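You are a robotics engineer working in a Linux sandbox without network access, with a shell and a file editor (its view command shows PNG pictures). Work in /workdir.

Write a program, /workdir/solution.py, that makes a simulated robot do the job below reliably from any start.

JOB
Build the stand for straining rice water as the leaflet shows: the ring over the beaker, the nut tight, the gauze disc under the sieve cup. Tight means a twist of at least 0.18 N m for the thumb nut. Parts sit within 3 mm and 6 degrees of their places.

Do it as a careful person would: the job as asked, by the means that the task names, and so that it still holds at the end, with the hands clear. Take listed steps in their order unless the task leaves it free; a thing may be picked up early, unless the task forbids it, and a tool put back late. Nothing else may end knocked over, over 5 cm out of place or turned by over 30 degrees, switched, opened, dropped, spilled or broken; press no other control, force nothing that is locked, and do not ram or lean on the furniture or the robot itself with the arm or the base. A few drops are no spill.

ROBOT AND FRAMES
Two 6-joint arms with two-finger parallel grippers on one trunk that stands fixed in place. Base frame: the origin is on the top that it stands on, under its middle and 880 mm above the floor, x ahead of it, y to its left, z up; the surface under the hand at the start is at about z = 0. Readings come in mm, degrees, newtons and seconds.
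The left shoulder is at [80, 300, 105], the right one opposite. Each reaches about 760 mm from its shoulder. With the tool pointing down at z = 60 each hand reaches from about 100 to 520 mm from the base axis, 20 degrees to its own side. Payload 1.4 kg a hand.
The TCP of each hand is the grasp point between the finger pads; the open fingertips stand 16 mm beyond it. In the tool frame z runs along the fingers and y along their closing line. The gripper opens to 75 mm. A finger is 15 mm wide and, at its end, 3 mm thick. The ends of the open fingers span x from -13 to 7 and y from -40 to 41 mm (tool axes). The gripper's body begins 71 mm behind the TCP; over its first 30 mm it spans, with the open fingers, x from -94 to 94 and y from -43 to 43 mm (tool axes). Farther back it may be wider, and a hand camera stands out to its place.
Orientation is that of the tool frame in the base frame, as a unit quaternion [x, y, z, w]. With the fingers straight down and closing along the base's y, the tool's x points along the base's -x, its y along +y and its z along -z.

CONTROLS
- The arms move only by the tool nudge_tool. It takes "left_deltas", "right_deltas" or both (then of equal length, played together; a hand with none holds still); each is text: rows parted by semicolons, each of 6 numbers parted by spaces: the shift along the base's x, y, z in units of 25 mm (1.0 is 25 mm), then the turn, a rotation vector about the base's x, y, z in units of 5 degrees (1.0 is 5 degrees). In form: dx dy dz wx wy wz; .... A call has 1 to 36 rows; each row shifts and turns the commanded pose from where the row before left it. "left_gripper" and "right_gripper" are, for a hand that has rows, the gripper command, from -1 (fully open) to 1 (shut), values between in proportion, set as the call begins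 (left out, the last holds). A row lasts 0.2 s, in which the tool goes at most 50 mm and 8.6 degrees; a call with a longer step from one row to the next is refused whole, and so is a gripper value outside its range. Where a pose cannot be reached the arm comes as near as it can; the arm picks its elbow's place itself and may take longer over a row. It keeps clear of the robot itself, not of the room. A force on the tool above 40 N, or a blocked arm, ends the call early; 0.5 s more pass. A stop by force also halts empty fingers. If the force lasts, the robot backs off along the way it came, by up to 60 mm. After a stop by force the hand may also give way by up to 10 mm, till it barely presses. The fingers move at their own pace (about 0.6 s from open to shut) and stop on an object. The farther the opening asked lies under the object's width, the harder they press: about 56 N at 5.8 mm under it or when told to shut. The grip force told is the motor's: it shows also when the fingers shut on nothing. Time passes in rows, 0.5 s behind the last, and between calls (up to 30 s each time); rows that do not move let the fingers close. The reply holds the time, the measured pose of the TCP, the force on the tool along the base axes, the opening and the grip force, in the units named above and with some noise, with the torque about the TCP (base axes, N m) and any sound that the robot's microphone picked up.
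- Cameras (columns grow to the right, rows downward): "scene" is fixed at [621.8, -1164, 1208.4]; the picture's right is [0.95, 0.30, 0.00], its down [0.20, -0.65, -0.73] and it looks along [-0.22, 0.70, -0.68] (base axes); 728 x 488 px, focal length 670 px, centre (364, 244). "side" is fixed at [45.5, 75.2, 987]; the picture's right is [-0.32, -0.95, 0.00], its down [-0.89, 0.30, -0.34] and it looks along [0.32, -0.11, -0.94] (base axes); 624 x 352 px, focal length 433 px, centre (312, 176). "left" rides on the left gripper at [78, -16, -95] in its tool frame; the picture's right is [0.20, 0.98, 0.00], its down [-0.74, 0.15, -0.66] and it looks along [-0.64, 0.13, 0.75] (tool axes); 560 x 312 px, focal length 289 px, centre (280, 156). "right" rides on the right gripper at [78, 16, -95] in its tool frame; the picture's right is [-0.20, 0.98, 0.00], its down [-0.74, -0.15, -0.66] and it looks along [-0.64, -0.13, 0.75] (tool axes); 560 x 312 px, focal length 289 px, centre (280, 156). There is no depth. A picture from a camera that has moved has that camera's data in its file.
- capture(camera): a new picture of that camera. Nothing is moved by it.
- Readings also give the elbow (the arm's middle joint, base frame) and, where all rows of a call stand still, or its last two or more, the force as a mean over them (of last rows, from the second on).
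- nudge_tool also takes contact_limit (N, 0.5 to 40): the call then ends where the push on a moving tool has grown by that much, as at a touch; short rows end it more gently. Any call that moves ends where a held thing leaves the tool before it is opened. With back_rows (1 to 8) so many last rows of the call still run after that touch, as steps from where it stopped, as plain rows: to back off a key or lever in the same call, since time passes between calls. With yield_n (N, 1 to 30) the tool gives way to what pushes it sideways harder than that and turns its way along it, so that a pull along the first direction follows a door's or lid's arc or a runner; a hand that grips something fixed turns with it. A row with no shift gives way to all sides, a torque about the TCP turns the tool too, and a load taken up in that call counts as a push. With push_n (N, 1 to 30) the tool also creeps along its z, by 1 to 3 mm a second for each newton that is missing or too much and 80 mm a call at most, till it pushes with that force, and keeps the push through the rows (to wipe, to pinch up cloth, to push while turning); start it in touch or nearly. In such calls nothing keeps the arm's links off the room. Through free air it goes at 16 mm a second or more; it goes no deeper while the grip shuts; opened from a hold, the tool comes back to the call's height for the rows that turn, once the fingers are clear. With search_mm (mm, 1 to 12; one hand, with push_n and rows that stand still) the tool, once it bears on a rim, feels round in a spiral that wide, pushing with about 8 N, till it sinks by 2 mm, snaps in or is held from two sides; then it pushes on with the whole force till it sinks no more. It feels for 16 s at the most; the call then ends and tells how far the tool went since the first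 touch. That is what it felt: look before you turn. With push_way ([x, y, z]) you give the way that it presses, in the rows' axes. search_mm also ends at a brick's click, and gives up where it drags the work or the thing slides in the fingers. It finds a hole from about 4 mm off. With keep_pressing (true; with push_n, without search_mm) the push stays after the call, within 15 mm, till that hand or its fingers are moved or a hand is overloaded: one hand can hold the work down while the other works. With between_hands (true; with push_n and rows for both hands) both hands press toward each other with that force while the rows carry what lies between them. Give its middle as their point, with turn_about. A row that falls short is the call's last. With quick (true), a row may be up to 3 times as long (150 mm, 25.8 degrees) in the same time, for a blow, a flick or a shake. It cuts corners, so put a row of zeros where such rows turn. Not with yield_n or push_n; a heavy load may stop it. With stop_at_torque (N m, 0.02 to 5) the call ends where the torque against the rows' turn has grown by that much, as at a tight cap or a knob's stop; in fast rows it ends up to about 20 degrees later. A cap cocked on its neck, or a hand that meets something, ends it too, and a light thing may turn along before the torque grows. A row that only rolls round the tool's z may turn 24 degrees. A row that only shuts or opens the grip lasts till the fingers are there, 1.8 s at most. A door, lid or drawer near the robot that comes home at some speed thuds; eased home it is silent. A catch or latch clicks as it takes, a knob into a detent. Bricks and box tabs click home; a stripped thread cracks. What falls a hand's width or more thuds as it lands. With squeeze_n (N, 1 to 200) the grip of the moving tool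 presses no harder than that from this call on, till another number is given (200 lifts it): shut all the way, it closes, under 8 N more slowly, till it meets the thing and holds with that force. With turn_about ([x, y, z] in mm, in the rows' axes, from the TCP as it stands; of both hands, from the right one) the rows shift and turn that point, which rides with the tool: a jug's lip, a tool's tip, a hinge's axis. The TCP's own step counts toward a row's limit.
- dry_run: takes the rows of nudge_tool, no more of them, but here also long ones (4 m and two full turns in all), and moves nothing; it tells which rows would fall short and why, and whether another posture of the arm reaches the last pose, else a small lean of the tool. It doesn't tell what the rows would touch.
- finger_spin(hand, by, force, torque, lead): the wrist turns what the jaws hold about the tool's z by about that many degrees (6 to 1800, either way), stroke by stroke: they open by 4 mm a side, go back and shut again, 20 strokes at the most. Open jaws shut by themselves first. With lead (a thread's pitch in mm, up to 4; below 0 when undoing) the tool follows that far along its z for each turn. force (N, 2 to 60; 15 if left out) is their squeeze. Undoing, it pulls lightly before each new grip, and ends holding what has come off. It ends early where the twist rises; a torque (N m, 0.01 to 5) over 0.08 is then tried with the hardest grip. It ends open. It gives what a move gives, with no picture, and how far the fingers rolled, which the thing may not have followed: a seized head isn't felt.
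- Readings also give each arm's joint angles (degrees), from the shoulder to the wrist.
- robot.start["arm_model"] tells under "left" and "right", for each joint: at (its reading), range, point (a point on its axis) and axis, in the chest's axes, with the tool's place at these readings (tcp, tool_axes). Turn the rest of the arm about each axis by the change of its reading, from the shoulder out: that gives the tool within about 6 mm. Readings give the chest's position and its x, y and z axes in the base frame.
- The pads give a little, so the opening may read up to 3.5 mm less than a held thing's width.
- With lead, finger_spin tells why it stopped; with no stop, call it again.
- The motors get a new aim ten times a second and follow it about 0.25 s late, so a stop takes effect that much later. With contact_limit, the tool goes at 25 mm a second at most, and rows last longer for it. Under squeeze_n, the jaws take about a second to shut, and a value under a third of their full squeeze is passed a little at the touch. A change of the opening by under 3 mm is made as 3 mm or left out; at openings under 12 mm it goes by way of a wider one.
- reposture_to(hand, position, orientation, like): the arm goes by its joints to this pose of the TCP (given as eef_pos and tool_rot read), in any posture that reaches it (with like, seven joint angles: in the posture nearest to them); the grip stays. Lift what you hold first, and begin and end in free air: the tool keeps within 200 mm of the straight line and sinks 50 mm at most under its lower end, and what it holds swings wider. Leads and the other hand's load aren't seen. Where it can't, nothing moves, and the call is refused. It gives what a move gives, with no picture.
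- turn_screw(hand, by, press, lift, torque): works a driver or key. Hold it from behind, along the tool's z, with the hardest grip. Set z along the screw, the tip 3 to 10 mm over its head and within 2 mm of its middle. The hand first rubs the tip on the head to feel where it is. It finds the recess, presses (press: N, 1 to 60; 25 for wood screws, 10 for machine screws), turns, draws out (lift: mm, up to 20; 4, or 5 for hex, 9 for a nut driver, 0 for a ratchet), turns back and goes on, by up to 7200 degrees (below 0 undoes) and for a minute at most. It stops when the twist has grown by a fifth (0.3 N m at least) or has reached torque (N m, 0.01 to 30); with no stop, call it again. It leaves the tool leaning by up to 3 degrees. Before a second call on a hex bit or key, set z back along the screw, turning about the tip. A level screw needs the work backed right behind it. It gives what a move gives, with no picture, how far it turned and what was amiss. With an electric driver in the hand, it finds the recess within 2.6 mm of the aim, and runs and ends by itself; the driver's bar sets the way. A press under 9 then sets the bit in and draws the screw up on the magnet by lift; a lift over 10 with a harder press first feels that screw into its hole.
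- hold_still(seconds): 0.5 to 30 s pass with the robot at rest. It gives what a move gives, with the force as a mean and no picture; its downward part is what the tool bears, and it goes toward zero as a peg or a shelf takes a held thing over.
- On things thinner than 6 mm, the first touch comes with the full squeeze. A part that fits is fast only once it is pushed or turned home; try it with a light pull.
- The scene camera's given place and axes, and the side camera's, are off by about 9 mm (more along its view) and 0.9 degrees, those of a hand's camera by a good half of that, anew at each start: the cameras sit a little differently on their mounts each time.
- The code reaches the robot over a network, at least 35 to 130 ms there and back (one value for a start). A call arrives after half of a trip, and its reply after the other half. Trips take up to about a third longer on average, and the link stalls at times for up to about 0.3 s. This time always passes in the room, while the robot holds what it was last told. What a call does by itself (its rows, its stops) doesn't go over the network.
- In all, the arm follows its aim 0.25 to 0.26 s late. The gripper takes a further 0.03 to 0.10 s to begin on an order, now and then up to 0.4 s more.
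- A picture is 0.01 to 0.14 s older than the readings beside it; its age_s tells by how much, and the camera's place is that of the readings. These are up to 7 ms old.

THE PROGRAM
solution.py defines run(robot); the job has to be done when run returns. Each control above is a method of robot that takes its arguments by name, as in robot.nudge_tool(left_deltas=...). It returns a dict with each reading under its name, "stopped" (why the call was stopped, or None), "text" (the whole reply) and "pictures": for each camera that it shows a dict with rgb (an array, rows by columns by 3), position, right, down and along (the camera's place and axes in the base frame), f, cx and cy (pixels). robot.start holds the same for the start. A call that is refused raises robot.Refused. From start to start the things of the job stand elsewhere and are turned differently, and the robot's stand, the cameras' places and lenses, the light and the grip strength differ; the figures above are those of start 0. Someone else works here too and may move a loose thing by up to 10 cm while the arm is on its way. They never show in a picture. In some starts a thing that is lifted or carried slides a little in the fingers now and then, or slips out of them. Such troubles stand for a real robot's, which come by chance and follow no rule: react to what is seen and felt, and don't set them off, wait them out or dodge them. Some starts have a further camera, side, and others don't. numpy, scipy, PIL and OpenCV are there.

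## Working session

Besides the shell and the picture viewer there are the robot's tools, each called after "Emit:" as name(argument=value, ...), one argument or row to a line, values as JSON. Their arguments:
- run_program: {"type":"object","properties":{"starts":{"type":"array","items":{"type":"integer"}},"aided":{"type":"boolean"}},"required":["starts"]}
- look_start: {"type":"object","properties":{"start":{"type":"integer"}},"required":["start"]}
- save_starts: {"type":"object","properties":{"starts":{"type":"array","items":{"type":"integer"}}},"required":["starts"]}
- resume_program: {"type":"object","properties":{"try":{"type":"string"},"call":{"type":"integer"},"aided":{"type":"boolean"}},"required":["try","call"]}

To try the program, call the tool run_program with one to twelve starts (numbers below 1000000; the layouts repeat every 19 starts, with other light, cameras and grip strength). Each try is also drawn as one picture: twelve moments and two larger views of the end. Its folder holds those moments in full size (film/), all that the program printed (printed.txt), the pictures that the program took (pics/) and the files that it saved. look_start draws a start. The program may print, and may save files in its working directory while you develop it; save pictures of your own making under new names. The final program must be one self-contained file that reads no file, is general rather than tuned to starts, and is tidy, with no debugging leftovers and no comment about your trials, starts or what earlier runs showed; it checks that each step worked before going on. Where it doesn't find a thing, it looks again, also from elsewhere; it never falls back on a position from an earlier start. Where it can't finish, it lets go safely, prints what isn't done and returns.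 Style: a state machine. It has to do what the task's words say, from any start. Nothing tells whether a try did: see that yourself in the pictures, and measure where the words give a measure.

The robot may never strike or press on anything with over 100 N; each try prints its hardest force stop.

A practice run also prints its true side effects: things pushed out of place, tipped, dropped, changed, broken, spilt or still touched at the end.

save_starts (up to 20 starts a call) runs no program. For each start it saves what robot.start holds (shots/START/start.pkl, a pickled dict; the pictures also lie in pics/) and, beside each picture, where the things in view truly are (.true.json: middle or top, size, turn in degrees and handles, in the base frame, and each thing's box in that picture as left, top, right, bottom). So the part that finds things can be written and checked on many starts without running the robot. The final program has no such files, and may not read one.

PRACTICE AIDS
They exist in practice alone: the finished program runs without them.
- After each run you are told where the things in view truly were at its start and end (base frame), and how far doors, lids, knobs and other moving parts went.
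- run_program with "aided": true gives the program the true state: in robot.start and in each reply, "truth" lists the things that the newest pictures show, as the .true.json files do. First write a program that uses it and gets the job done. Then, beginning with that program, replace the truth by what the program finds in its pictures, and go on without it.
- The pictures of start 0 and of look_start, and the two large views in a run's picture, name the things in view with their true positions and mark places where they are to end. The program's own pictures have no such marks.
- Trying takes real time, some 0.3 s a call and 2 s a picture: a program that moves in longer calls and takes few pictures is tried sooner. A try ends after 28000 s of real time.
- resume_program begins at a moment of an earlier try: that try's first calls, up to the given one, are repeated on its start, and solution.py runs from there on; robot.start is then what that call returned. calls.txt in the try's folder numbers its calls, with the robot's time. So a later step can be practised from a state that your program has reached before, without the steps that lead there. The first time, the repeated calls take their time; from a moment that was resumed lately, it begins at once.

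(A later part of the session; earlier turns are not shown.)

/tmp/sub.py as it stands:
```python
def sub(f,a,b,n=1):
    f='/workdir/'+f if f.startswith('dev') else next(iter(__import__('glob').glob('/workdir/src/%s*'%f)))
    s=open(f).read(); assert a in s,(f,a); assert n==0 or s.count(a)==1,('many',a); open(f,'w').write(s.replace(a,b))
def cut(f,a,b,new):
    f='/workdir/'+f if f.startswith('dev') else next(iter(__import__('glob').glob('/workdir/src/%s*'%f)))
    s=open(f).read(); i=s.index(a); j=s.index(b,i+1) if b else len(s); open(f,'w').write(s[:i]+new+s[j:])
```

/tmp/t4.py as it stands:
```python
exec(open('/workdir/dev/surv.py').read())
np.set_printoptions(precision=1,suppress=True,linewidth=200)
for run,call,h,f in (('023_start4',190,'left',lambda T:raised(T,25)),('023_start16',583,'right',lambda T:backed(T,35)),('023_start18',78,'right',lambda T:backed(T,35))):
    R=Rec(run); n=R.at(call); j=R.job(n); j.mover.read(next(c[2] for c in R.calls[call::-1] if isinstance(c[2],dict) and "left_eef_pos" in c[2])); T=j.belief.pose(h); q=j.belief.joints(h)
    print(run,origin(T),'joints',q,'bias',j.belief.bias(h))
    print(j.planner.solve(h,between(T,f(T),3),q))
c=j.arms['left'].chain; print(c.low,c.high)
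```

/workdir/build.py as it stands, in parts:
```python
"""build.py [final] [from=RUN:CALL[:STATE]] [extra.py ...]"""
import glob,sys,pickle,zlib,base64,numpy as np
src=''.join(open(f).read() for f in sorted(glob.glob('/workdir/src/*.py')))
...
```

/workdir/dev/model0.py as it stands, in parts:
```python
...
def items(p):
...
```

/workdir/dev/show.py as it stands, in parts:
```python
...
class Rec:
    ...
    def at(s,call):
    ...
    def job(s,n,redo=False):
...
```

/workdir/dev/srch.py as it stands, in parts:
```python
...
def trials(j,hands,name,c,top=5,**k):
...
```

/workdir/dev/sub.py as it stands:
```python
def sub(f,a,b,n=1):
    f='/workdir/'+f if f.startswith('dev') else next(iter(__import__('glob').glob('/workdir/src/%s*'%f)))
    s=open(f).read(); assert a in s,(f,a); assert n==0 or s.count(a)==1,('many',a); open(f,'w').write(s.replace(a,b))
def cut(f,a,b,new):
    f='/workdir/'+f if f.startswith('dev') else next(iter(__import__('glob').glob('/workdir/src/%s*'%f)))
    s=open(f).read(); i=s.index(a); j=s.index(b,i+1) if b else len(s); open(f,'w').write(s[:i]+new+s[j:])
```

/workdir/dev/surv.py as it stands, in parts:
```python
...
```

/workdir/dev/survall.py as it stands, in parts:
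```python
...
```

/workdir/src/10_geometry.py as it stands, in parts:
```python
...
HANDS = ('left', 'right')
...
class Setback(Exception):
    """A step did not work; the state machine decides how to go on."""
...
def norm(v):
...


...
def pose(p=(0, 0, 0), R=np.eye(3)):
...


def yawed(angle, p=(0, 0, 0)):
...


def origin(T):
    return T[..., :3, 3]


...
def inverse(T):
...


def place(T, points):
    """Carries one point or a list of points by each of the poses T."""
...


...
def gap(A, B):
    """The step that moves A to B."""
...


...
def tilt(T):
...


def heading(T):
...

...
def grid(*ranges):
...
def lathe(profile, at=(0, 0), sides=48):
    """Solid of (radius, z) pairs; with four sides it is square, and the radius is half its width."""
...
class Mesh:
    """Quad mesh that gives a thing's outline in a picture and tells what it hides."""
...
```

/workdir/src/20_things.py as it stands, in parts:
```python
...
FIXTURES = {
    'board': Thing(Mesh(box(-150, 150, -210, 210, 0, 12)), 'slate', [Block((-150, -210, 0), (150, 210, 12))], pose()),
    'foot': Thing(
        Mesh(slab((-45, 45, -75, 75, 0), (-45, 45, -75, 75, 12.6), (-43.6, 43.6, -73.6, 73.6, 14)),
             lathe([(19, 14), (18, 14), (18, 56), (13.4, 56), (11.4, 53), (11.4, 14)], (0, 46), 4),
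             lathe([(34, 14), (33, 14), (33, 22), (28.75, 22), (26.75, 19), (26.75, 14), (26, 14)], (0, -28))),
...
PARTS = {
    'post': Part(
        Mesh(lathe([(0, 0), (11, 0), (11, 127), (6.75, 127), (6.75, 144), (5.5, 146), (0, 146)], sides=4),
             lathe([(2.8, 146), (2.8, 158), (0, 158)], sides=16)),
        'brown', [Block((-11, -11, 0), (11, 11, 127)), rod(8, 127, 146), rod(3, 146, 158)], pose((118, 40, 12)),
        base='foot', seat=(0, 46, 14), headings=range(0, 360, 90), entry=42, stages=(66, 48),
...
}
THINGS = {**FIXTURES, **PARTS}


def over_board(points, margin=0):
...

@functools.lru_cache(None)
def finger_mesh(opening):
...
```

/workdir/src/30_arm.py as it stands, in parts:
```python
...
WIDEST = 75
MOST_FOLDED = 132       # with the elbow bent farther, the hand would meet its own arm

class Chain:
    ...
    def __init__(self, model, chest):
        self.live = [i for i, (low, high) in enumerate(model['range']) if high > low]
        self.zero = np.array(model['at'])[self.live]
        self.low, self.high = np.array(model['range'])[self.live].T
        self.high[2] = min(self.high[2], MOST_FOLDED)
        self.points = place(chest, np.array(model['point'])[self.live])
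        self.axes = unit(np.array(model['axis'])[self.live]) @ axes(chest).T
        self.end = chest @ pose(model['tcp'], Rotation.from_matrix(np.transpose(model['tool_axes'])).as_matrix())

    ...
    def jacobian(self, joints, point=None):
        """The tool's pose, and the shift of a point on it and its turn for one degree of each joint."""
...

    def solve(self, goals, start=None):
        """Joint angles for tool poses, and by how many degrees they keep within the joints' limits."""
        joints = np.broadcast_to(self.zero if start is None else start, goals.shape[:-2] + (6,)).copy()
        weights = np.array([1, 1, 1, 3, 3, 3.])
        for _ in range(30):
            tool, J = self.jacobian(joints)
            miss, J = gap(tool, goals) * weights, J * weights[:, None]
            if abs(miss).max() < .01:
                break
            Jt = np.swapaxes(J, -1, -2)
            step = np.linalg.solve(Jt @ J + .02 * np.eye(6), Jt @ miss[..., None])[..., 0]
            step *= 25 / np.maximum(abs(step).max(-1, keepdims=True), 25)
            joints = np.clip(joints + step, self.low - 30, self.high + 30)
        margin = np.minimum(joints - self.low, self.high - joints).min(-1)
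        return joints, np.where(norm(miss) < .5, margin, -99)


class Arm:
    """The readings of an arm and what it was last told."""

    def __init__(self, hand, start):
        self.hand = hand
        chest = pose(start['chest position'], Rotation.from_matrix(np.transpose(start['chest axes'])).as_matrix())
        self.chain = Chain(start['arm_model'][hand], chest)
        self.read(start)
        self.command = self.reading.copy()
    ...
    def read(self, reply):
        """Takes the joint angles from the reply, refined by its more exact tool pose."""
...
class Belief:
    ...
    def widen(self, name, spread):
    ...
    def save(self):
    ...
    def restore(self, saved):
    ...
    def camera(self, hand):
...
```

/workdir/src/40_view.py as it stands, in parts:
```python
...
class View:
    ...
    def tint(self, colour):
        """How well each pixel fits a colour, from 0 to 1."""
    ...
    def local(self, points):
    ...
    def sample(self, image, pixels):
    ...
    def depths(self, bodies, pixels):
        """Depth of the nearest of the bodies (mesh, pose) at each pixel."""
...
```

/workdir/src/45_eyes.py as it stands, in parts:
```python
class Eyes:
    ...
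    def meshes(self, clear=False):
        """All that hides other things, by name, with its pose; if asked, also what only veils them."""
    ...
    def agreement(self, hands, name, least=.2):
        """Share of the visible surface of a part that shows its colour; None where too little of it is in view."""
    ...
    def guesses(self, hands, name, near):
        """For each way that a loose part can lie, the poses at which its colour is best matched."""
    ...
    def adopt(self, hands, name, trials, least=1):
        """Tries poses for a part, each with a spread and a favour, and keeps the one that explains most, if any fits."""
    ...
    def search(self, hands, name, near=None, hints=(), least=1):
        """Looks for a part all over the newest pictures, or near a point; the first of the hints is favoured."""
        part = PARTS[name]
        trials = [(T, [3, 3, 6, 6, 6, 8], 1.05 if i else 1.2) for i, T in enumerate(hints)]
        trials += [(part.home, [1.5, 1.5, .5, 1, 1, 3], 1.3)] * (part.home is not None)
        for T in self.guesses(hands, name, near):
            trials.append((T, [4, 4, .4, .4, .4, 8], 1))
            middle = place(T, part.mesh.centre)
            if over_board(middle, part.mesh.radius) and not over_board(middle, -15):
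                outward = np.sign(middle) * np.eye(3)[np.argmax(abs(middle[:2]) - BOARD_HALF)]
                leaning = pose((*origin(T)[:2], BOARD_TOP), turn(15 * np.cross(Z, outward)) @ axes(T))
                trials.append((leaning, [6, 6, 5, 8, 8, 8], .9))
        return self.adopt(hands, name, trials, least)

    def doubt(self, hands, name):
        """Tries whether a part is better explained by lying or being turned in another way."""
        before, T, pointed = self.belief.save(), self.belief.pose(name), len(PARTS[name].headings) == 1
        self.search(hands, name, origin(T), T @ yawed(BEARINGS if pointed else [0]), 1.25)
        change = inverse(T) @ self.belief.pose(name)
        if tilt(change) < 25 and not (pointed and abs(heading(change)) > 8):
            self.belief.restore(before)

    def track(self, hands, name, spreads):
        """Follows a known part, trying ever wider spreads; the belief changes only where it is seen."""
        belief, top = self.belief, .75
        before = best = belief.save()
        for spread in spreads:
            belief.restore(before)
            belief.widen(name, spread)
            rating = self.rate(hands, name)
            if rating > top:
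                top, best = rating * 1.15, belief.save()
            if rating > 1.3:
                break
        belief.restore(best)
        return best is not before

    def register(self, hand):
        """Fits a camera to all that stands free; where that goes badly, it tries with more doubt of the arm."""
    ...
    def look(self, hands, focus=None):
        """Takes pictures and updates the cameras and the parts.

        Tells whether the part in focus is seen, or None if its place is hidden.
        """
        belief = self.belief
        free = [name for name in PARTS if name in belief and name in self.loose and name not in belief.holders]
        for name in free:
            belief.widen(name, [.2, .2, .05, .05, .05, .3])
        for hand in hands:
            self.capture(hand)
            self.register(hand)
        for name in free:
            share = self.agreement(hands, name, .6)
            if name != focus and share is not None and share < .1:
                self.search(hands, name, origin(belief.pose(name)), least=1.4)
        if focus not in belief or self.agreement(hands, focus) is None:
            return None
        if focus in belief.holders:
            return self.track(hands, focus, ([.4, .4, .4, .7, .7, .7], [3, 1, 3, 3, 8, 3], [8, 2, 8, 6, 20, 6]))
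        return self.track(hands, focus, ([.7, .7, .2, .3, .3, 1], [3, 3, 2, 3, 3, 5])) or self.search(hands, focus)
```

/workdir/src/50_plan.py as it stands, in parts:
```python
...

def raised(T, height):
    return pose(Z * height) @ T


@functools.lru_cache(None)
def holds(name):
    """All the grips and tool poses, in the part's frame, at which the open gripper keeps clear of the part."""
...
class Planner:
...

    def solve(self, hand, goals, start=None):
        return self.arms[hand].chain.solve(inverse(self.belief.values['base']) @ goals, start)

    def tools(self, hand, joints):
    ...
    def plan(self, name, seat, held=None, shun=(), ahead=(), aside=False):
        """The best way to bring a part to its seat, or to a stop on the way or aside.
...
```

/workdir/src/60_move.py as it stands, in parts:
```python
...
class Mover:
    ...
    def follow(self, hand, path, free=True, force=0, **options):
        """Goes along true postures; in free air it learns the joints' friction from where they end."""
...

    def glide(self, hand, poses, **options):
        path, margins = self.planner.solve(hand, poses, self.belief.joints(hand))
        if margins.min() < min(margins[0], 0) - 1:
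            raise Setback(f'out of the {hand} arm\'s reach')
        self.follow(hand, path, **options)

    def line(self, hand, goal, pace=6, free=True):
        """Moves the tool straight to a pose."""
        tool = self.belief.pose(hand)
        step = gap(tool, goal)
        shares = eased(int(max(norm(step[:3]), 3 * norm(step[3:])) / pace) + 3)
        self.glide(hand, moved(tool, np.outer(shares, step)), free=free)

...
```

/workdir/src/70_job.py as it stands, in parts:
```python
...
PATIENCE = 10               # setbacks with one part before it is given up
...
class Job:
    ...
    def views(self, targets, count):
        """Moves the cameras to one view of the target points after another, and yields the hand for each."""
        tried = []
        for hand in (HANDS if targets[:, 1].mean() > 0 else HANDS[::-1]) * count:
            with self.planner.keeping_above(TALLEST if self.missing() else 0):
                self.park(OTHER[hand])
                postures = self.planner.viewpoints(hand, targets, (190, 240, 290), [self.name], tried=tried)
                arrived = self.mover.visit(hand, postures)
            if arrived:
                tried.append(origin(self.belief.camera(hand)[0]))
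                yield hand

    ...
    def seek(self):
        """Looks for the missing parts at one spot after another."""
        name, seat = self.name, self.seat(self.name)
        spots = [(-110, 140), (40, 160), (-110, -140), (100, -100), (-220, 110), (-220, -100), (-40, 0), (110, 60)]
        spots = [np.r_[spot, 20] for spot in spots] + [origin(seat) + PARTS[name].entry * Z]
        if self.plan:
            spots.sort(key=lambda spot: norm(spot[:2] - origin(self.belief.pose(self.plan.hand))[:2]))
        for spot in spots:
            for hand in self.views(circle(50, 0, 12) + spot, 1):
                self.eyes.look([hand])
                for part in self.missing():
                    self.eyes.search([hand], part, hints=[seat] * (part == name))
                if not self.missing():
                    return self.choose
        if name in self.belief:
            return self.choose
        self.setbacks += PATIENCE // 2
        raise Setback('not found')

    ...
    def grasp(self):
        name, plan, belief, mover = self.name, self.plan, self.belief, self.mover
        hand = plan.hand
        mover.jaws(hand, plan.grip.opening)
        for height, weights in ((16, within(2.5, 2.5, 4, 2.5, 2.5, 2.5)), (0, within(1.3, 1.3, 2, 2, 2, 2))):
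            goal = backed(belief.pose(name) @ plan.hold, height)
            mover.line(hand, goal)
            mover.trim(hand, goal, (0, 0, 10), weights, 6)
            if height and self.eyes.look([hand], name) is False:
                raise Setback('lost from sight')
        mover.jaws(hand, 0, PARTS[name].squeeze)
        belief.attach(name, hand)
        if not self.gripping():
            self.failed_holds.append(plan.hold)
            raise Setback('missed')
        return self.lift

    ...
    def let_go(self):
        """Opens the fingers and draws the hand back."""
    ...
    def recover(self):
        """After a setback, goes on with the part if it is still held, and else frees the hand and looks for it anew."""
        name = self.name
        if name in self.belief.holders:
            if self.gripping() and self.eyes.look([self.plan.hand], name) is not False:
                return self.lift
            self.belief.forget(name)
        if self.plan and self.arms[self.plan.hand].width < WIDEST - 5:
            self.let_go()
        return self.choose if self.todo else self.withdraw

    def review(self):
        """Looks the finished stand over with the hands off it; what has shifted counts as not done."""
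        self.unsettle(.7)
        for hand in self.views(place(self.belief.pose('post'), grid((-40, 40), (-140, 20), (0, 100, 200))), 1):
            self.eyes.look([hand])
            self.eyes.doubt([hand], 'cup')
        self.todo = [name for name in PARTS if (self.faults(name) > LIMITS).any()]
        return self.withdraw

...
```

View /workdir/v/a.png

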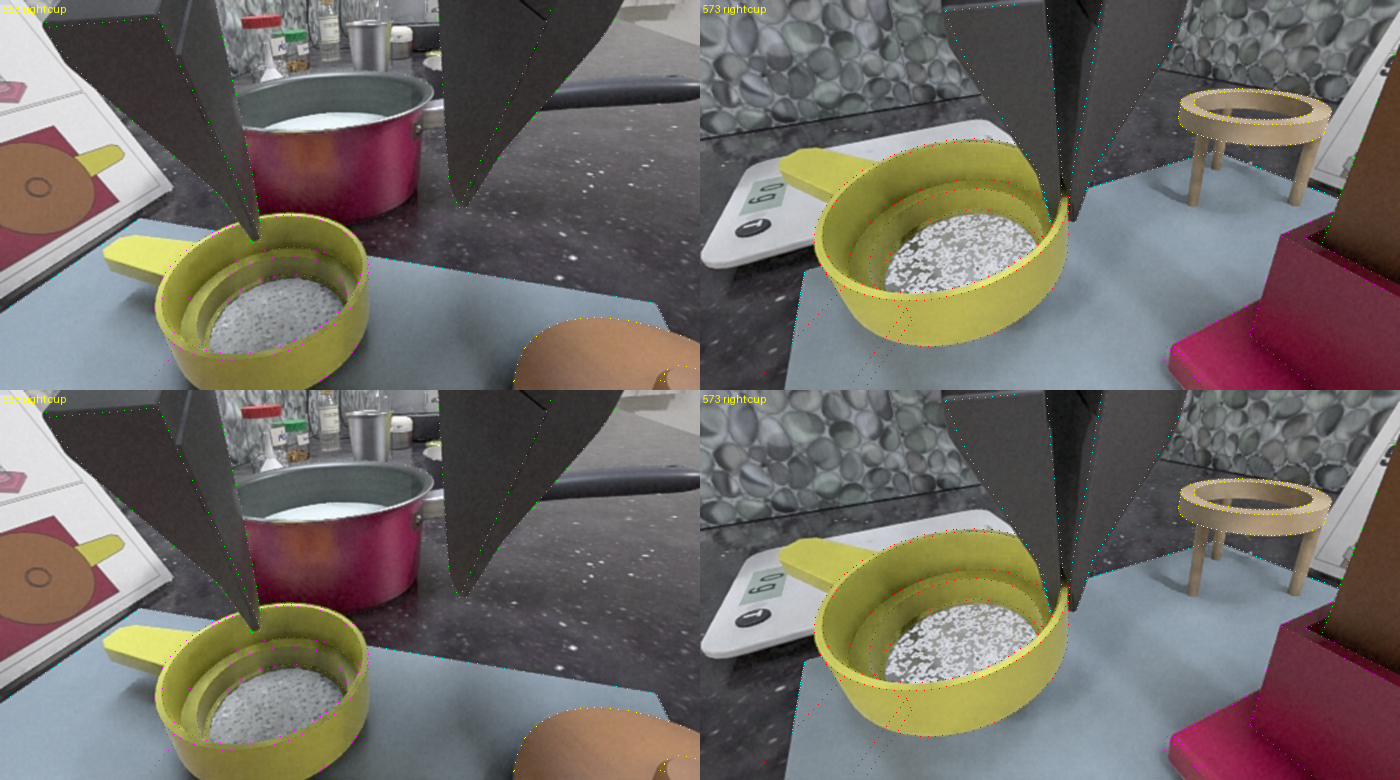

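```bash
cd /workdir && python3 - <<'E'
exec(open('/workdir/dev/sub.py').read())
sub('30',"MOST_FOLDED = 132       # with the elbow bent farther, the hand would meet its own arm","ELBOW = 30, 132         # straighter, the arm has no reach to spare; bent farther, the hand would meet its own arm")
sub('30',"        self.high[2] = min(self.high[2], MOST_FOLDED)\n","        self.low[2], self.high[2] = ELBOW\n")
cut('30','    def solve(self, goals','class Arm:','''    def solve(self, goals, start=None, leeway=30):
        """Joint angles nearest to tool poses, and by how many degrees they keep within the joints' limits."""
        joints = np.broadcast_to(self.zero if start is None else start, goals.shape[:-2] + (6,)).copy()
        weights, low, high = np.array([1, 1, 1, 3, 3, 3.]), self.low - leeway, self.high + leeway
        for _ in range(30):
            tool, J = self.jacobian(joints)
            miss, J = gap(tool, goals) * weights, J * weights[:, None]
            if abs(miss).max() < .01:
                break
            for _ in range(2 - bool(leeway)):
                Jt = np.swapaxes(J, -1, -2)
                step = np.linalg.solve(Jt @ J + .02 * np.eye(6), Jt @ miss[..., None])[..., 0]
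                J = J * np.where(step > 0, joints < high, joints > low)[..., None, :]
            step *= 25 / np.maximum(abs(step).max(-1, keepdims=True), 25)
            joints = np.clip(joints + step, low, high)
        margin = np.minimum(joints - self.low, self.high - joints).min(-1)
        return joints, np.where(norm(miss) < .5, margin, -99)


''')
sub('50','''    def solve(self, hand, goals, start=None):
        return self.arms[hand].chain.solve(inverse(self.belief.values['base']) @ goals, start)
''','''    def solve(self, hand, goals, *options):
        return self.arms[hand].chain.solve(inverse(self.belief.values['base']) @ goals, *options)
''')
cut('60','    def glide(','    def line(','''    def glide(self, hand, poses, **options):
        """Goes through tool poses, or as near to them as the joints' limits allow."""
        self.follow(hand, self.planner.solve(hand, poses, self.belief.joints(hand), 0)[0], **options)

''')
sub('45',"""            if over_board(middle, part.mesh.radius) and not over_board(middle, -15):
""","""            if tilt(T) < 45 and over_board(middle, part.mesh.radius) and not over_board(middle, -15):
""")
sub('45',"""        for T in self.guesses(hands, name, near):
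            trials.append((T, [4, 4, .4, .4, .4, 8], 1))
""","""        for rank, T in enumerate(self.guesses(hands, name, near)):
            trials += [(T, [4, 4, .4, .4, .4, 8], 1)] + [(raised(T, 4), [4, 4, 4, 12, 12, 8], .8)] * (rank < 2)
""")
sub('45','''near a point; the first of the hints is favoured."""''','''near a point."""''')
sub('45',"trials = [(T, [3, 3, 6, 6, 6, 8], 1.05 if i else 1.2) for i, T in enumerate(hints)]","trials = [(T, [3, 3, 6, 6, 6, 8], 1.1) for T in hints]")
cut('45','    def doubt(','    def track(','''    def doubt(self, hands, name):
        """Tries whether a part is better explained by lying in another way."""
        before, T = self.belief.save(), self.belief.pose(name)
        self.search(hands, name, origin(T), [T], 1.25)
        if tilt(inverse(T) @ self.belief.pose(name)) < 10:
            self.belief.restore(before)

    def find_handle(self, hands):
        """Turns the cup's model where its handle fits the yellow round the cup clearly better another way."""
        T, angles = self.belief.pose('cup'), np.arange(0, 360, 4)
        points = place(T @ yawed(angles), grid(range(48, 82, 8), (-5, 5), [29])).reshape(-1, 3)
        others, votes = sum((bodies for name, bodies in self.meshes().items() if name != 'cup'), []), 0
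        for hand in hands:
            view = self.views[hand]
            view.pose = self.belief.camera(hand)[0]
            pixels = view.pixels(points)
            free = view.holds(pixels) & (view.depths(others, pixels) > view.local(points)[:, 2])
            free &= np.isinf(view.depths([(CUP_BODY, T)], pixels))
            votes += (free * (2 * view.sample(view.tint('yellow'), pixels[None])[0] - 1)).reshape(len(angles), -1).mean(1)
        if votes.max() > votes[0] + .55:
            self.belief.values['cup'] = self.belief.values['cup'] @ yawed(angles[np.argmax(votes)])
            self.belief.widen('cup', 4 * np.r_[0, 0, 0, self.belief.values['cup'][:3, 2]])

''')
sub('45',"""        if focus not in belief or self.agreement(hands, focus) is None:
""","""        if 'cup' in belief and (self.agreement(hands, 'cup') or 0) > .5:
            self.find_handle(hands)
        if focus not in belief or self.agreement(hands, focus) is None:
""")
sub('45',"""        return self.adopt(hands, name, trials, least)
""","""        found = self.adopt(hands, name, trials, least)
        if found and name == 'cup':
            self.find_handle(hands)
        return found
""")
sub('20',"THINGS = {**FIXTURES, **PARTS}\n","THINGS = {**FIXTURES, **PARTS}\nCUP_BODY = Mesh(lathe([(0, 0), (37, 0), (43, 12), (43, 35), (0, 35)], sides=24))\n")
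cut('50','def raised(','@functools','')
sub('10','def origin(T):','def raised(T, height):\n    return pose(Z * height) @ T\n\n\ndef origin(T):')
sub('70',"            self.eyes.doubt([hand], 'cup')\n","")
sub('70',"""            self.failed_holds.append(plan.hold)
            raise Setback('missed')
""","""            raise Setback('missed')
""")
sub('70',"""        if self.plan and self.arms[self.plan.hand].width < WIDEST - 5:
            self.let_go()
        return self.choose if self.todo else self.withdraw
""","""        if self.plan:
            self.failed_holds.append(self.plan.hold)
            if self.arms[self.plan.hand].width < WIDEST - 5:
                self.let_go()
        if name not in self.todo or self.setbacks > PATIENCE:
            return self.withdraw
        return self.choose if name in self.belief else self.seek
""")
sub('70',"""        tried = []
        for hand in (HANDS""","""        for hand in (HANDS""")
sub('70',"[self.name], tried=tried)","[self.name], tried=self.eyepoints)")
sub('70',"                tried.append(origin(self.belief.camera(hand)[0]))","                self.eyepoints.append(origin(self.belief.camera(hand)[0]))")
E
python3 build.py; grep -n "self.plan = \|self.plan," src/70*; python3 /tmp/t4.py; cat > /tmp/t5.py <<'E'
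exec(open('/workdir/dev/surv.py').read())
np.set_printoptions(precision=1,suppress=True,linewidth=200)
R=Rec('023_start16')
for call in (558,569,573):
    j=R.job(R.at(call),True); print(call,j.out,heading(j.belief.pose('cup')))
E
python3 /tmp/t5.py;  python3 dev/survall.py 021 023
```

```text
2201 lines
26:        self.todo, self.plan, self.cameras = list(PARTS), None, HANDS
177:            self.plan = self.planner.plan(name, self.seat(name), None, self.failed_holds, self.ahead(name))
204:        name, plan, belief = self.name, self.plan, self.belief
216:        name, plan, belief, mover = self.name, self.plan, self.belief, self.mover
243:        held = replace(self.plan, hold=inverse(self.belief.values[name]))
244:        self.plan = self.planner.plan(name, self.seat(name), held, (), self.ahead(name), self.setbacks > PATIENCE)
428:        self.setbacks, self.failed_holds, self.eyepoints, self.plan = 0, [], [], None
023_start4 [144.4 -92.6  32.3] joints [ 37.7  65.7  27.9  54.   80.3 -13.8] bias [-0.8  0.6  0.4  4.7  2.6  1.8]
(array([[ 37.7,  67.7,  22. ,  57.9,  80.3, -13.8],
       [ 37.7,  70.8,  13.7,  62.8,  80.3, -13.7],
       [ 37.7,  70. ,  13.7,  63.2,  80.3, -13.7]]), array([ -8., -99., -99.]))
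023_start16 [-49.2 110.2  47.8] joints [ 56.4  62.   26.9  83.3  87.7 -17.1] bias [-0.5 -0.1  0.5  0.8 -0.5 -0.8]
(array([[ 56.4,  67.1,  13.8,  91.2,  87.7, -17.1],
       [ 56.4,  66.6,  12.2,  92.8,  87.7, -17.1],
       [ 56.3,  60.2,  22.9,  88.5,  87.7, -17.2]]), array([-16.2, -99. , -99. ]))
023_start18 [132.2 -82.7 103.1] joints [14.9 48.7 41.  75.4 85.3 34.1] bias [-0.3  0.3 -0.3 -0.8 -0.   1.7]
(array([[14.8, 49.5, 36.6, 78.9, 85.3, 34.1],
       [14.7, 51.1, 30.9, 83. , 85.3, 34. ],
       [14.7, 54.6, 21.3, 89.1, 85.2, 34. ]]), array([ 6.6,  0.9, -8.7]))
[-148.  -88.   30.  -88.    2. -118.] [173. 118. 132.  88. 178. 118.]
558 True 0.5734644542952053
569 True -3.5334385554177175
573 True 128.219162022818
021_start1 []
021_start18 []
021_start2 ['lid [-4. 13.  5.]']
021_start4 ['beaker missing']
023_start16 []
023_start18 ['nut [-8. -5.  6.]']
023_start2 ['lid [-4. 13.  5.]']
023_start4 ['beaker missing']
```

```bash
cd /workdir && cat dev/srch.py | head -20; python3 dev/srch.py nut 023_start18 0 185 | cut -c1-150 | sort -k1,1 -s | head -30
```

```text
"""srch.py PART RUN CALL...: all trials of a search (0 = survey)"""
exec(open('/workdir/dev/surv.py').read())
TN={'post':'square post','cone':'filter cone','lid':'sieve lid','nut':'thumb nut','disc':'gauze disc','ring':'ring arm','cup':'sieve cup','beaker':'measuring beaker'}
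def trials(j,hands,name,c,top=5,**k):
    TR=[]; old,oldfit=Eyes.rate,Eyes.fit; M=[0]
    def fit(s,*a,**k): M[0]=oldfit(s,*a,**k); return M[0]
    def rate(s,h,n):
        r=old(s,h,n); T=s.belief.pose(n); TR.append((r,M[0],s.agreement(h,n) or 0,norm(place(T,PARTS[n].mesh.centre[2]*Z)-c),tilt(T),np.degrees(np.arctan2(T[1,2],T[0,2])))); return r
    Eyes.rate,Eyes.fit=rate,fit; j.eyes.search(hands,name,**k); Eyes.rate,Eyes.fit=old,oldfit
    out=[]; T=j.belief.pose(name) if name in j.belief else pose()
    head='=> e%.0f t%.0f a%.0f :: '%(norm(place(T,PARTS[name].mesh.centre[2]*Z)-c),tilt(T),np.degrees(np.arctan2(T[1,2],T[0,2])))
    for x in sorted(TR,reverse=True):
        if not any(abs(x[3]-y[3])<1.5 and abs(x[4]-y[4])<10 and (x[4]<10 or abs(wrap(x[5]-y[5]))<15) for y in out): out.append(x)
    return head+' | '.join('%.2f (%.2f %.2f) e%.0f t%.0f'%x[:5]+(' a%.0f'%x[5] if x[4]>10 else '') for x in out[:top])
if __name__=='__main__':
    name=sys.argv[1]
    for a in sys.argv[2:]:
        if not a.isdigit(): run=a; R=Rec(run); continue
        if a=='0': R0,j=survey(run); hands=HANDS; c=truth_of(R0,TN[name])
        else:
023_start18 0 => e3 t90 a47 :: 1.71 (0.51 0.64) e2 t90 a-164 | 1.63 (0.49 0.62) e4 t90 a-178
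023_start18 185 => e12 t90 a-2 :: 1.66 (0.50 0.36) e12 t90 a-2 | 1.54 (0.46 0.54) e12 t90 a15
```

```bash
cd /workdir && python3 - <<'E'
exec(open('/workdir/dev/sub.py').read())
sub('45',"""            trials += [(T, [4, 4, .4, .4, .4, 8], 1)] + [(raised(T, 4), [4, 4, 4, 12, 12, 8], .8)] * (rank < 2)
""","""            trials.append((T, [4, 4, .4, .4, .4, 8], 1))
            if hints and rank < 3:
                trials.append((raised(T, 4), [4, 4, 4, 12, 12, 8], .8))
""")
E
python3 build.py
```

```text
2203 lines
```

Emit:
run_program(
  starts=[3,4,5,7,9,11],
  aided=true,
)

```text
start 3: the program ran to its end; ended at 1068 s after 623 calls; force stops 0; side effects: none; picture: runs/024_start3/film.png
truly, at the start (base frame, mm): square post middle [503.0, 35.0, 91.0], turned -90.0 degrees; measuring beaker middle [262.0, 125.0, 55.0], turned 94.0 degrees; ring arm middle [285.0, -5.0, 30.0], turned -90.0 degrees; filter cone middle [490.0, 150.0, 60.0], turned -90.0 degrees; gauze disc middle [373.0, 131.0, 21.0], turned -153.0 degrees; sieve cup middle [415.0, -157.0, 29.0], turned 0.0 degrees; sieve lid middle [222.0, -155.0, 24.0], turned 170.0 degrees; thumb nut middle [378.0, 204.0, 20.0], turned 176.0 degrees; saucepan middle [353.0, -321.0, 42.0], turned -175.0 degrees; kitchen scale middle [290.0, 315.0, 9.0], turned -88.0 degrees; kitchen scale tare button middle [206.0, 257.0, 19.0], slid to -0.0 (shut 0.0, open 2.0); plastic jar middle [455.0, 488.0, 309.0], turned -90.0 degrees; steel bowl middle [325.0, -565.0, 26.0], turned -90.0 degrees; stand foot middle [405.0, -5.0, 40.0], turned -90.0 degrees; strainer parts board middle [385.0, -5.0, 35.0], turned -90.0 degrees; jar lid middle [455.0, 488.0, 372.0], turned -90.0 degrees
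truly, at the end (base frame, mm): square post middle [406.0, 40.0, 105.0], turned -90.0 degrees; measuring beaker middle [404.0, -33.0, 69.0], turned 93.0 degrees; ring arm middle [405.0, -10.0, 162.0], turned -91.0 degrees; filter cone middle [405.0, -35.0, 152.0], turned -107.0 degrees; gauze disc middle [405.0, -36.0, 174.0], turned -157.0 degrees; sieve cup middle [406.0, -58.0, 203.0], turned -85.0 degrees; sieve lid middle [406.0, -37.0, 229.0], turned -145.0 degrees; thumb nut middle [406.0, 39.0, 181.0], turned 154.0 degrees; kitchen scale tare button middle [206.0, 257.0, 19.0], slid to -0.0 (shut 0.0, open 2.0); kitchen scale middle [290.0, 315.0, 9.0], turned -88.0 degrees; saucepan middle [353.0, -321.0, 42.0], turned -175.0 degrees; plastic jar middle [455.0, 488.0, 309.0], turned -90.0 degrees; steel bowl middle [325.0, -565.0, 26.0], turned -90.0 degrees; jar lid middle [455.0, 488.0, 372.0], turned -90.0 degrees; strainer parts board middle [385.0, -5.0, 35.0], turned -90.0 degrees; stand foot middle [405.0, -5.0, 40.0], turned -90.0 degrees
truly, parts that move: kitchen scale tare button slides from 0 (shut) to 2 (open) mm: -0 at the start, -0 to -0 on the way, -0 at the end; top drawer unit drawer slides from 0 (shut) to 475 (open) mm: 0 at the start, 0 to 0 on the way, 0 at the end
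cup: no free way for the left arm
The stand is built.
calls 624 pictures 123 cpu 136

start 4: the program ran to its end; ended at 1194 s after 699 calls; force stops 0; side effects: none; picture: runs/024_start4/film.png
truly, at the start (base frame, mm): square post middle [503.0, 35.0, 91.0], turned -90.0 degrees; measuring beaker middle [155.0, 100.0, 27.0], turned 101.0 degrees; ring arm middle [285.0, -5.0, 30.0], turned -90.0 degrees; filter cone middle [490.0, 150.0, 60.0], turned -90.0 degrees; gauze disc middle [382.0, 150.0, 21.0], turned -90.0 degrees; sieve cup middle [415.0, -157.0, 29.0], turned 0.0 degrees; sieve lid middle [269.0, -151.0, 28.0], turned -54.0 degrees; thumb nut middle [533.0, -104.0, 20.0], turned -168.0 degrees; saucepan middle [353.0, -321.0, 42.0], turned -175.0 degrees; kitchen scale middle [290.0, 315.0, 9.0], turned -88.0 degrees; kitchen scale tare button middle [206.0, 257.0, 19.0], slid to -0.0 (shut 0.0, open 2.0); plastic jar middle [455.0, 488.0, 309.0], turned -90.0 degrees; steel bowl middle [325.0, -565.0, 26.0], turned -90.0 degrees; stand foot middle [405.0, -5.0, 40.0], turned -90.0 degrees; strainer parts board middle [385.0, -5.0, 35.0], turned -90.0 degrees; jar lid middle [455.0, 488.0, 372.0], turned -90.0 degrees
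truly, at the end (base frame, mm): square post middle [405.0, 41.0, 105.0], turned -90.0 degrees; measuring beaker middle [404.0, -33.0, 69.0], turned -29.0 degrees; ring arm middle [405.0, -9.0, 162.0], turned -91.0 degrees; filter cone middle [404.0, -33.0, 152.0], turned -104.0 degrees; gauze disc middle [405.0, -33.0, 174.0], turned -92.0 degrees; sieve cup middle [325.0, 135.0, 29.0], turned 30.0 degrees; sieve lid middle [269.0, -151.0, 28.0], turned -54.0 degrees; thumb nut middle [405.0, 40.0, 181.0], turned -171.0 degrees; kitchen scale tare button middle [206.0, 257.0, 19.0], slid to -0.0 (shut 0.0, open 2.0); kitchen scale middle [290.0, 315.0, 9.0], turned -88.0 degrees; saucepan middle [353.0, -321.0, 42.0], turned -175.0 degrees; plastic jar middle [455.0, 488.0, 309.0], turned -90.0 degrees; steel bowl middle [325.0, -565.0, 26.0], turned -90.0 degrees; jar lid middle [455.0, 488.0, 372.0], turned -90.0 degrees; stand foot middle [405.0, -5.0, 40.0], turned -90.0 degrees; strainer parts board middle [385.0, -5.0, 35.0], turned -90.0 degrees
truly, parts that move: kitchen scale tare button slides from 0 (shut) to 2 (open) mm: -0 at the start, -0 to -0 on the way, -0 at the end
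nut: no way to grip and place it
cup: no free way for the right arm
cup: the right arm fell short
cup: the right arm fell short
cup: the right arm fell short
cup: the right arm fell short
cup: the right arm fell short
cup: the right arm fell short
cup: the right arm fell short
cup: the right arm fell short
cup: the right arm fell short
Not done: cup, lid
calls 700 pictures 129 cpu 185

start 5: the program ran to its end; ended at 941 s after 540 calls; force stops 0; side effects: none; picture: runs/024_start5/film.png
truly, at the start (base frame, mm): square post middle [503.0, 85.0, 91.0], turned -90.0 degrees; measuring beaker middle [239.0, 193.0, 55.0], turned 38.0 degrees; ring arm middle [285.0, 45.0, 30.0], turned -90.0 degrees; filter cone middle [490.0, 200.0, 60.0], turned -90.0 degrees; gauze disc middle [374.0, 239.0, 21.0], turned 93.0 degrees; sieve cup middle [415.0, -107.0, 29.0], turned 0.0 degrees; sieve lid middle [248.0, -104.0, 28.0], turned -90.0 degrees; thumb nut middle [525.0, -44.0, 20.0], turned -62.0 degrees; saucepan middle [353.0, -271.0, 42.0], turned -175.0 degrees; kitchen scale middle [290.0, 365.0, 9.0], turned -88.0 degrees; kitchen scale tare button middle [206.0, 307.0, 19.0], slid to -0.0 (shut 0.0, open 2.0); steel bowl middle [325.0, -515.0, 26.0], turned -90.0 degrees; stand foot middle [405.0, 45.0, 40.0], turned -90.0 degrees; strainer parts board middle [385.0, 45.0, 35.0], turned -90.0 degrees; plastic jar middle [455.0, 538.0, 309.0], turned -90.0 degrees; steel tumbler middle [485.0, -585.0, 48.0], turned -90.0 degrees
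truly, at the end (base frame, mm): square post middle [405.0, 91.0, 105.0], turned -90.0 degrees; measuring beaker middle [404.0, 17.0, 69.0], turned -5.0 degrees; ring arm middle [405.0, 40.0, 162.0], turned -91.0 degrees; filter cone middle [405.0, 16.0, 152.0], turned -92.0 degrees; gauze disc middle [406.0, 16.0, 174.0], turned 110.0 degrees; sieve cup middle [291.0, 124.0, 29.0], turned -6.0 degrees; sieve lid middle [248.0, -104.0, 28.0], turned -90.0 degrees; thumb nut middle [405.0, 90.0, 181.0], turned -63.0 degrees; kitchen scale tare button middle [206.0, 307.0, 19.0], slid to -0.0 (shut 0.0, open 2.0); kitchen scale middle [290.0, 365.0, 9.0], turned -88.0 degrees; stand foot middle [405.0, 45.0, 40.0], turned -90.0 degrees; strainer parts board middle [385.0, 45.0, 35.0], turned -90.0 degrees; plastic jar middle [455.0, 538.0, 309.0], turned -90.0 degrees; jar lid middle [455.0, 538.0, 372.0], turned -90.0 degrees
truly, parts that move: kitchen scale tare button slides from 0 (shut) to 2 (open) mm: -0 at the start, -0 to -0 on the way, -0 at the end; top drawer unit drawer slides from 0 (shut) to 475 (open) mm: 0 at the start, 0 to 0 on the way, 0 at the end
beaker: the right arm fell short
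beaker: the right arm fell short
beaker: no free way for the right arm
beaker: the right arm fell short
cup: the right arm fell short
cup: the right arm fell short
cup: the right arm fell short
cup: the right arm fell short
cup: the right arm fell short
cup: the right arm fell short
cup: the right arm fell short
cup: the right arm fell short
cup: the right arm fell short
cup: the right arm fell short
cup: the right arm fell short
cup: the right arm fell short
Not done: cup, lid
calls 541 pictures 108 cpu 125

start 7: the program ran to its end; ended at 1092 s after 619 calls; force stops 0; side effects: none; picture: runs/024_start7/film.png
truly, at the start (base frame, mm): square post middle [453.0, -15.0, 91.0], turned -90.0 degrees; measuring beaker middle [195.0, 102.0, 55.0], turned 70.0 degrees; ring arm middle [235.0, -55.0, 30.0], turned -90.0 degrees; filter cone middle [440.0, 100.0, 60.0], turned -90.0 degrees; gauze disc middle [328.0, 135.0, 21.0], turned 88.0 degrees; sieve cup middle [365.0, -207.0, 29.0], turned 0.0 degrees; sieve lid middle [235.0, -207.0, 28.0], turned -90.0 degrees; thumb nut middle [460.0, -187.0, 20.0], turned 90.0 degrees; saucepan middle [303.0, -371.0, 42.0], turned -175.0 degrees; kitchen scale middle [240.0, 265.0, 9.0], turned -88.0 degrees; kitchen scale tare button middle [156.0, 207.0, 19.0], slid to -0.0 (shut 0.0, open 2.0); stand foot middle [355.0, -55.0, 40.0], turned -90.0 degrees; strainer parts board middle [335.0, -55.0, 35.0], turned -90.0 degrees; plastic jar middle [405.0, 438.0, 309.0], turned -90.0 degrees; strainer leaflet middle [631.0, 49.0, 133.0], turned -88.0 degrees; jar lid middle [405.0, 438.0, 372.0], turned -90.0 degrees
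truly, at the end (base frame, mm): square post middle [355.0, -10.0, 105.0], turned -90.0 degrees; measuring beaker middle [354.0, -83.0, 69.0], turned 70.0 degrees; ring arm middle [355.0, -60.0, 162.0], turned -91.0 degrees; filter cone middle [353.0, -84.0, 152.0], turned -91.0 degrees; gauze disc middle [353.0, -85.0, 174.0], turned 59.0 degrees; sieve cup middle [353.0, -107.0, 203.0], turned -90.0 degrees; sieve lid middle [354.0, -86.0, 229.0], turned -90.0 degrees; thumb nut middle [355.0, -11.0, 181.0], turned 108.0 degrees; kitchen scale middle [240.0, 265.0, 9.0], turned -88.0 degrees; saucepan middle [303.0, -371.0, 42.0], turned -175.0 degrees; kitchen scale tare button middle [156.0, 207.0, 19.0], slid to -0.0 (shut 0.0, open 2.0); plastic jar middle [405.0, 438.0, 309.0], turned -90.0 degrees; jar lid middle [405.0, 438.0, 372.0], turned -90.0 degrees; stand foot middle [355.0, -55.0, 40.0], turned -90.0 degrees; strainer parts board middle [335.0, -55.0, 35.0], turned -90.0 degrees; steel bowl middle [275.0, -615.0, 26.0], turned -90.0 degrees
truly, parts that move: kitchen scale tare button slides from 0 (shut) to 2 (open) mm: -0 at the start, -0 to -0 on the way, -0 at the end
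The stand is built.
calls 620 pictures 121 cpu 125

start 9: the program ran to its end; ended at 1168 s after 656 calls; force stops 0; side effects: none; picture: runs/024_start9/film.png
truly, at the start (base frame, mm): square post middle [453.0, 35.0, 91.0], turned -90.0 degrees; measuring beaker middle [194.0, 144.0, 55.0], turned -18.0 degrees; ring arm middle [235.0, -5.0, 30.0], turned -90.0 degrees; filter cone middle [440.0, 150.0, 60.0], turned -90.0 degrees; gauze disc middle [332.0, 150.0, 21.0], turned -90.0 degrees; sieve cup middle [365.0, -157.0, 29.0], turned 0.0 degrees; sieve lid middle [179.0, -134.0, 26.0], turned -93.0 degrees; thumb nut middle [460.0, -78.0, 20.0], turned 14.0 degrees; saucepan middle [303.0, -321.0, 42.0], turned -175.0 degrees; kitchen scale middle [240.0, 315.0, 9.0], turned -88.0 degrees; kitchen scale tare button middle [156.0, 257.0, 19.0], slid to -0.0 (shut 0.0, open 2.0); plastic jar middle [405.0, 488.0, 309.0], turned -90.0 degrees; stand foot middle [355.0, -5.0, 40.0], turned -90.0 degrees; funnel middle [565.0, -550.0, 41.0], turned -50.0 degrees; steel bowl middle [275.0, -565.0, 26.0], turned -90.0 degrees; strainer parts board middle [335.0, -5.0, 35.0], turned -90.0 degrees
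truly, at the end (base frame, mm): square post middle [355.0, 41.0, 105.0], turned -90.0 degrees; measuring beaker middle [355.0, -33.0, 69.0], turned -18.0 degrees; ring arm middle [355.0, -10.0, 162.0], turned -90.0 degrees; filter cone middle [355.0, -35.0, 152.0], turned -93.0 degrees; gauze disc middle [355.0, -36.0, 174.0], turned -96.0 degrees; sieve cup middle [355.0, -59.0, 203.0], turned -91.0 degrees; sieve lid middle [356.0, -37.0, 229.0], turned -45.0 degrees; thumb nut middle [356.0, 40.0, 181.0], turned 12.0 degrees; kitchen scale middle [240.0, 315.0, 9.0], turned -88.0 degrees; saucepan middle [303.0, -321.0, 42.0], turned -175.0 degrees; kitchen scale tare button middle [156.0, 257.0, 19.0], slid to -0.0 (shut 0.0, open 2.0); plastic jar middle [405.0, 488.0, 309.0], turned -90.0 degrees; jar lid middle [405.0, 488.0, 372.0], turned -90.0 degrees; steel bowl middle [275.0, -565.0, 26.0], turned -90.0 degrees; stand foot middle [355.0, -5.0, 40.0], turned -90.0 degrees; strainer parts board middle [335.0, -5.0, 35.0], turned -90.0 degrees
truly, parts that move: kitchen scale tare button slides from 0 (shut) to 2 (open) mm: -0 at the start, -0 to -0 on the way, -0 at the end
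disc: stopped in row 18 (right hand): the held thing left the tool; the commanded pose is now the measured one
cup: no free way for the right arm
The stand is built.
calls 657 pictures 131 cpu 159

start 11: the program ran to its end; ended at 1191 s after 630 calls; force stops 0; side effects: none; picture: runs/024_start11/film.png
truly, at the start (base frame, mm): square post middle [503.0, 135.0, 91.0], turned -90.0 degrees; measuring beaker middle [255.0, 236.0, 55.0], turned -63.0 degrees; ring arm middle [285.0, 95.0, 30.0], turned -90.0 degrees; filter cone middle [490.0, 250.0, 60.0], turned -90.0 degrees; gauze disc middle [354.0, 257.0, 21.0], turned 150.0 degrees; sieve cup middle [415.0, -57.0, 29.0], turned 0.0 degrees; sieve lid middle [283.0, -46.0, 28.0], turned 101.0 degrees; thumb nut middle [493.0, 86.0, 20.0], turned 21.0 degrees; saucepan middle [353.0, -221.0, 42.0], turned -175.0 degrees; kitchen scale middle [290.0, 415.0, 9.0], turned -88.0 degrees; steel bowl middle [325.0, -465.0, 26.0], turned -90.0 degrees; stand foot middle [405.0, 95.0, 40.0], turned -90.0 degrees; strainer parts board middle [385.0, 95.0, 35.0], turned -90.0 degrees; kitchen scale tare button middle [206.0, 357.0, 19.0], slid to -0.0 (shut 0.0, open 2.0); steel tumbler middle [485.0, -535.0, 48.0], turned -90.0 degrees; funnel middle [615.0, -450.0, 41.0], turned -50.0 degrees
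truly, at the end (base frame, mm): square post middle [405.0, 140.0, 105.0], turned -90.0 degrees; measuring beaker middle [405.0, 68.0, 69.0], turned -67.0 degrees; ring arm middle [404.0, 90.0, 162.0], turned -91.0 degrees; filter cone middle [403.0, 66.0, 152.0], turned -91.0 degrees; gauze disc middle [403.0, 65.0, 174.0], turned -167.0 degrees; sieve cup middle [402.0, 43.0, 203.0], turned -90.0 degrees; sieve lid middle [403.0, 64.0, 229.0], turned 102.0 degrees; thumb nut middle [405.0, 139.0, 181.0], turned 21.0 degrees; kitchen scale tare button middle [206.0, 357.0, 19.0], slid to -0.0 (shut 0.0, open 2.0); kitchen scale middle [290.0, 415.0, 9.0], turned -88.0 degrees; saucepan middle [353.0, -221.0, 42.0], turned -175.0 degrees; steel bowl middle [325.0, -465.0, 26.0], turned -90.0 degrees; stand foot middle [405.0, 95.0, 40.0], turned -90.0 degrees; strainer parts board middle [385.0, 95.0, 35.0], turned -90.0 degrees; top drawer unit drawer middle [152.0, -425.0, -125.0], slid to 0.0 (shut 0.0, open 475.0); strainer middle [303.0, -622.0, 20.0], turned -170.0 degrees
truly, parts that move: kitchen scale tare button slides from 0 (shut) to 2 (open) mm: -0 at the start, -0 to -0 on the way, -0 at the end; top drawer unit drawer slides from 0 (shut) to 475 (open) mm: 0 at the start, 0 to 0 on the way, 0 at the end
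post: no way to grip and place it
post: slid in the fingers
beaker: no free way for the right arm
beaker: the right arm fell short
ring: the right arm fell short
nut: no free way for the left arm
The stand is built.
calls 631 pictures 127 cpu 174
```

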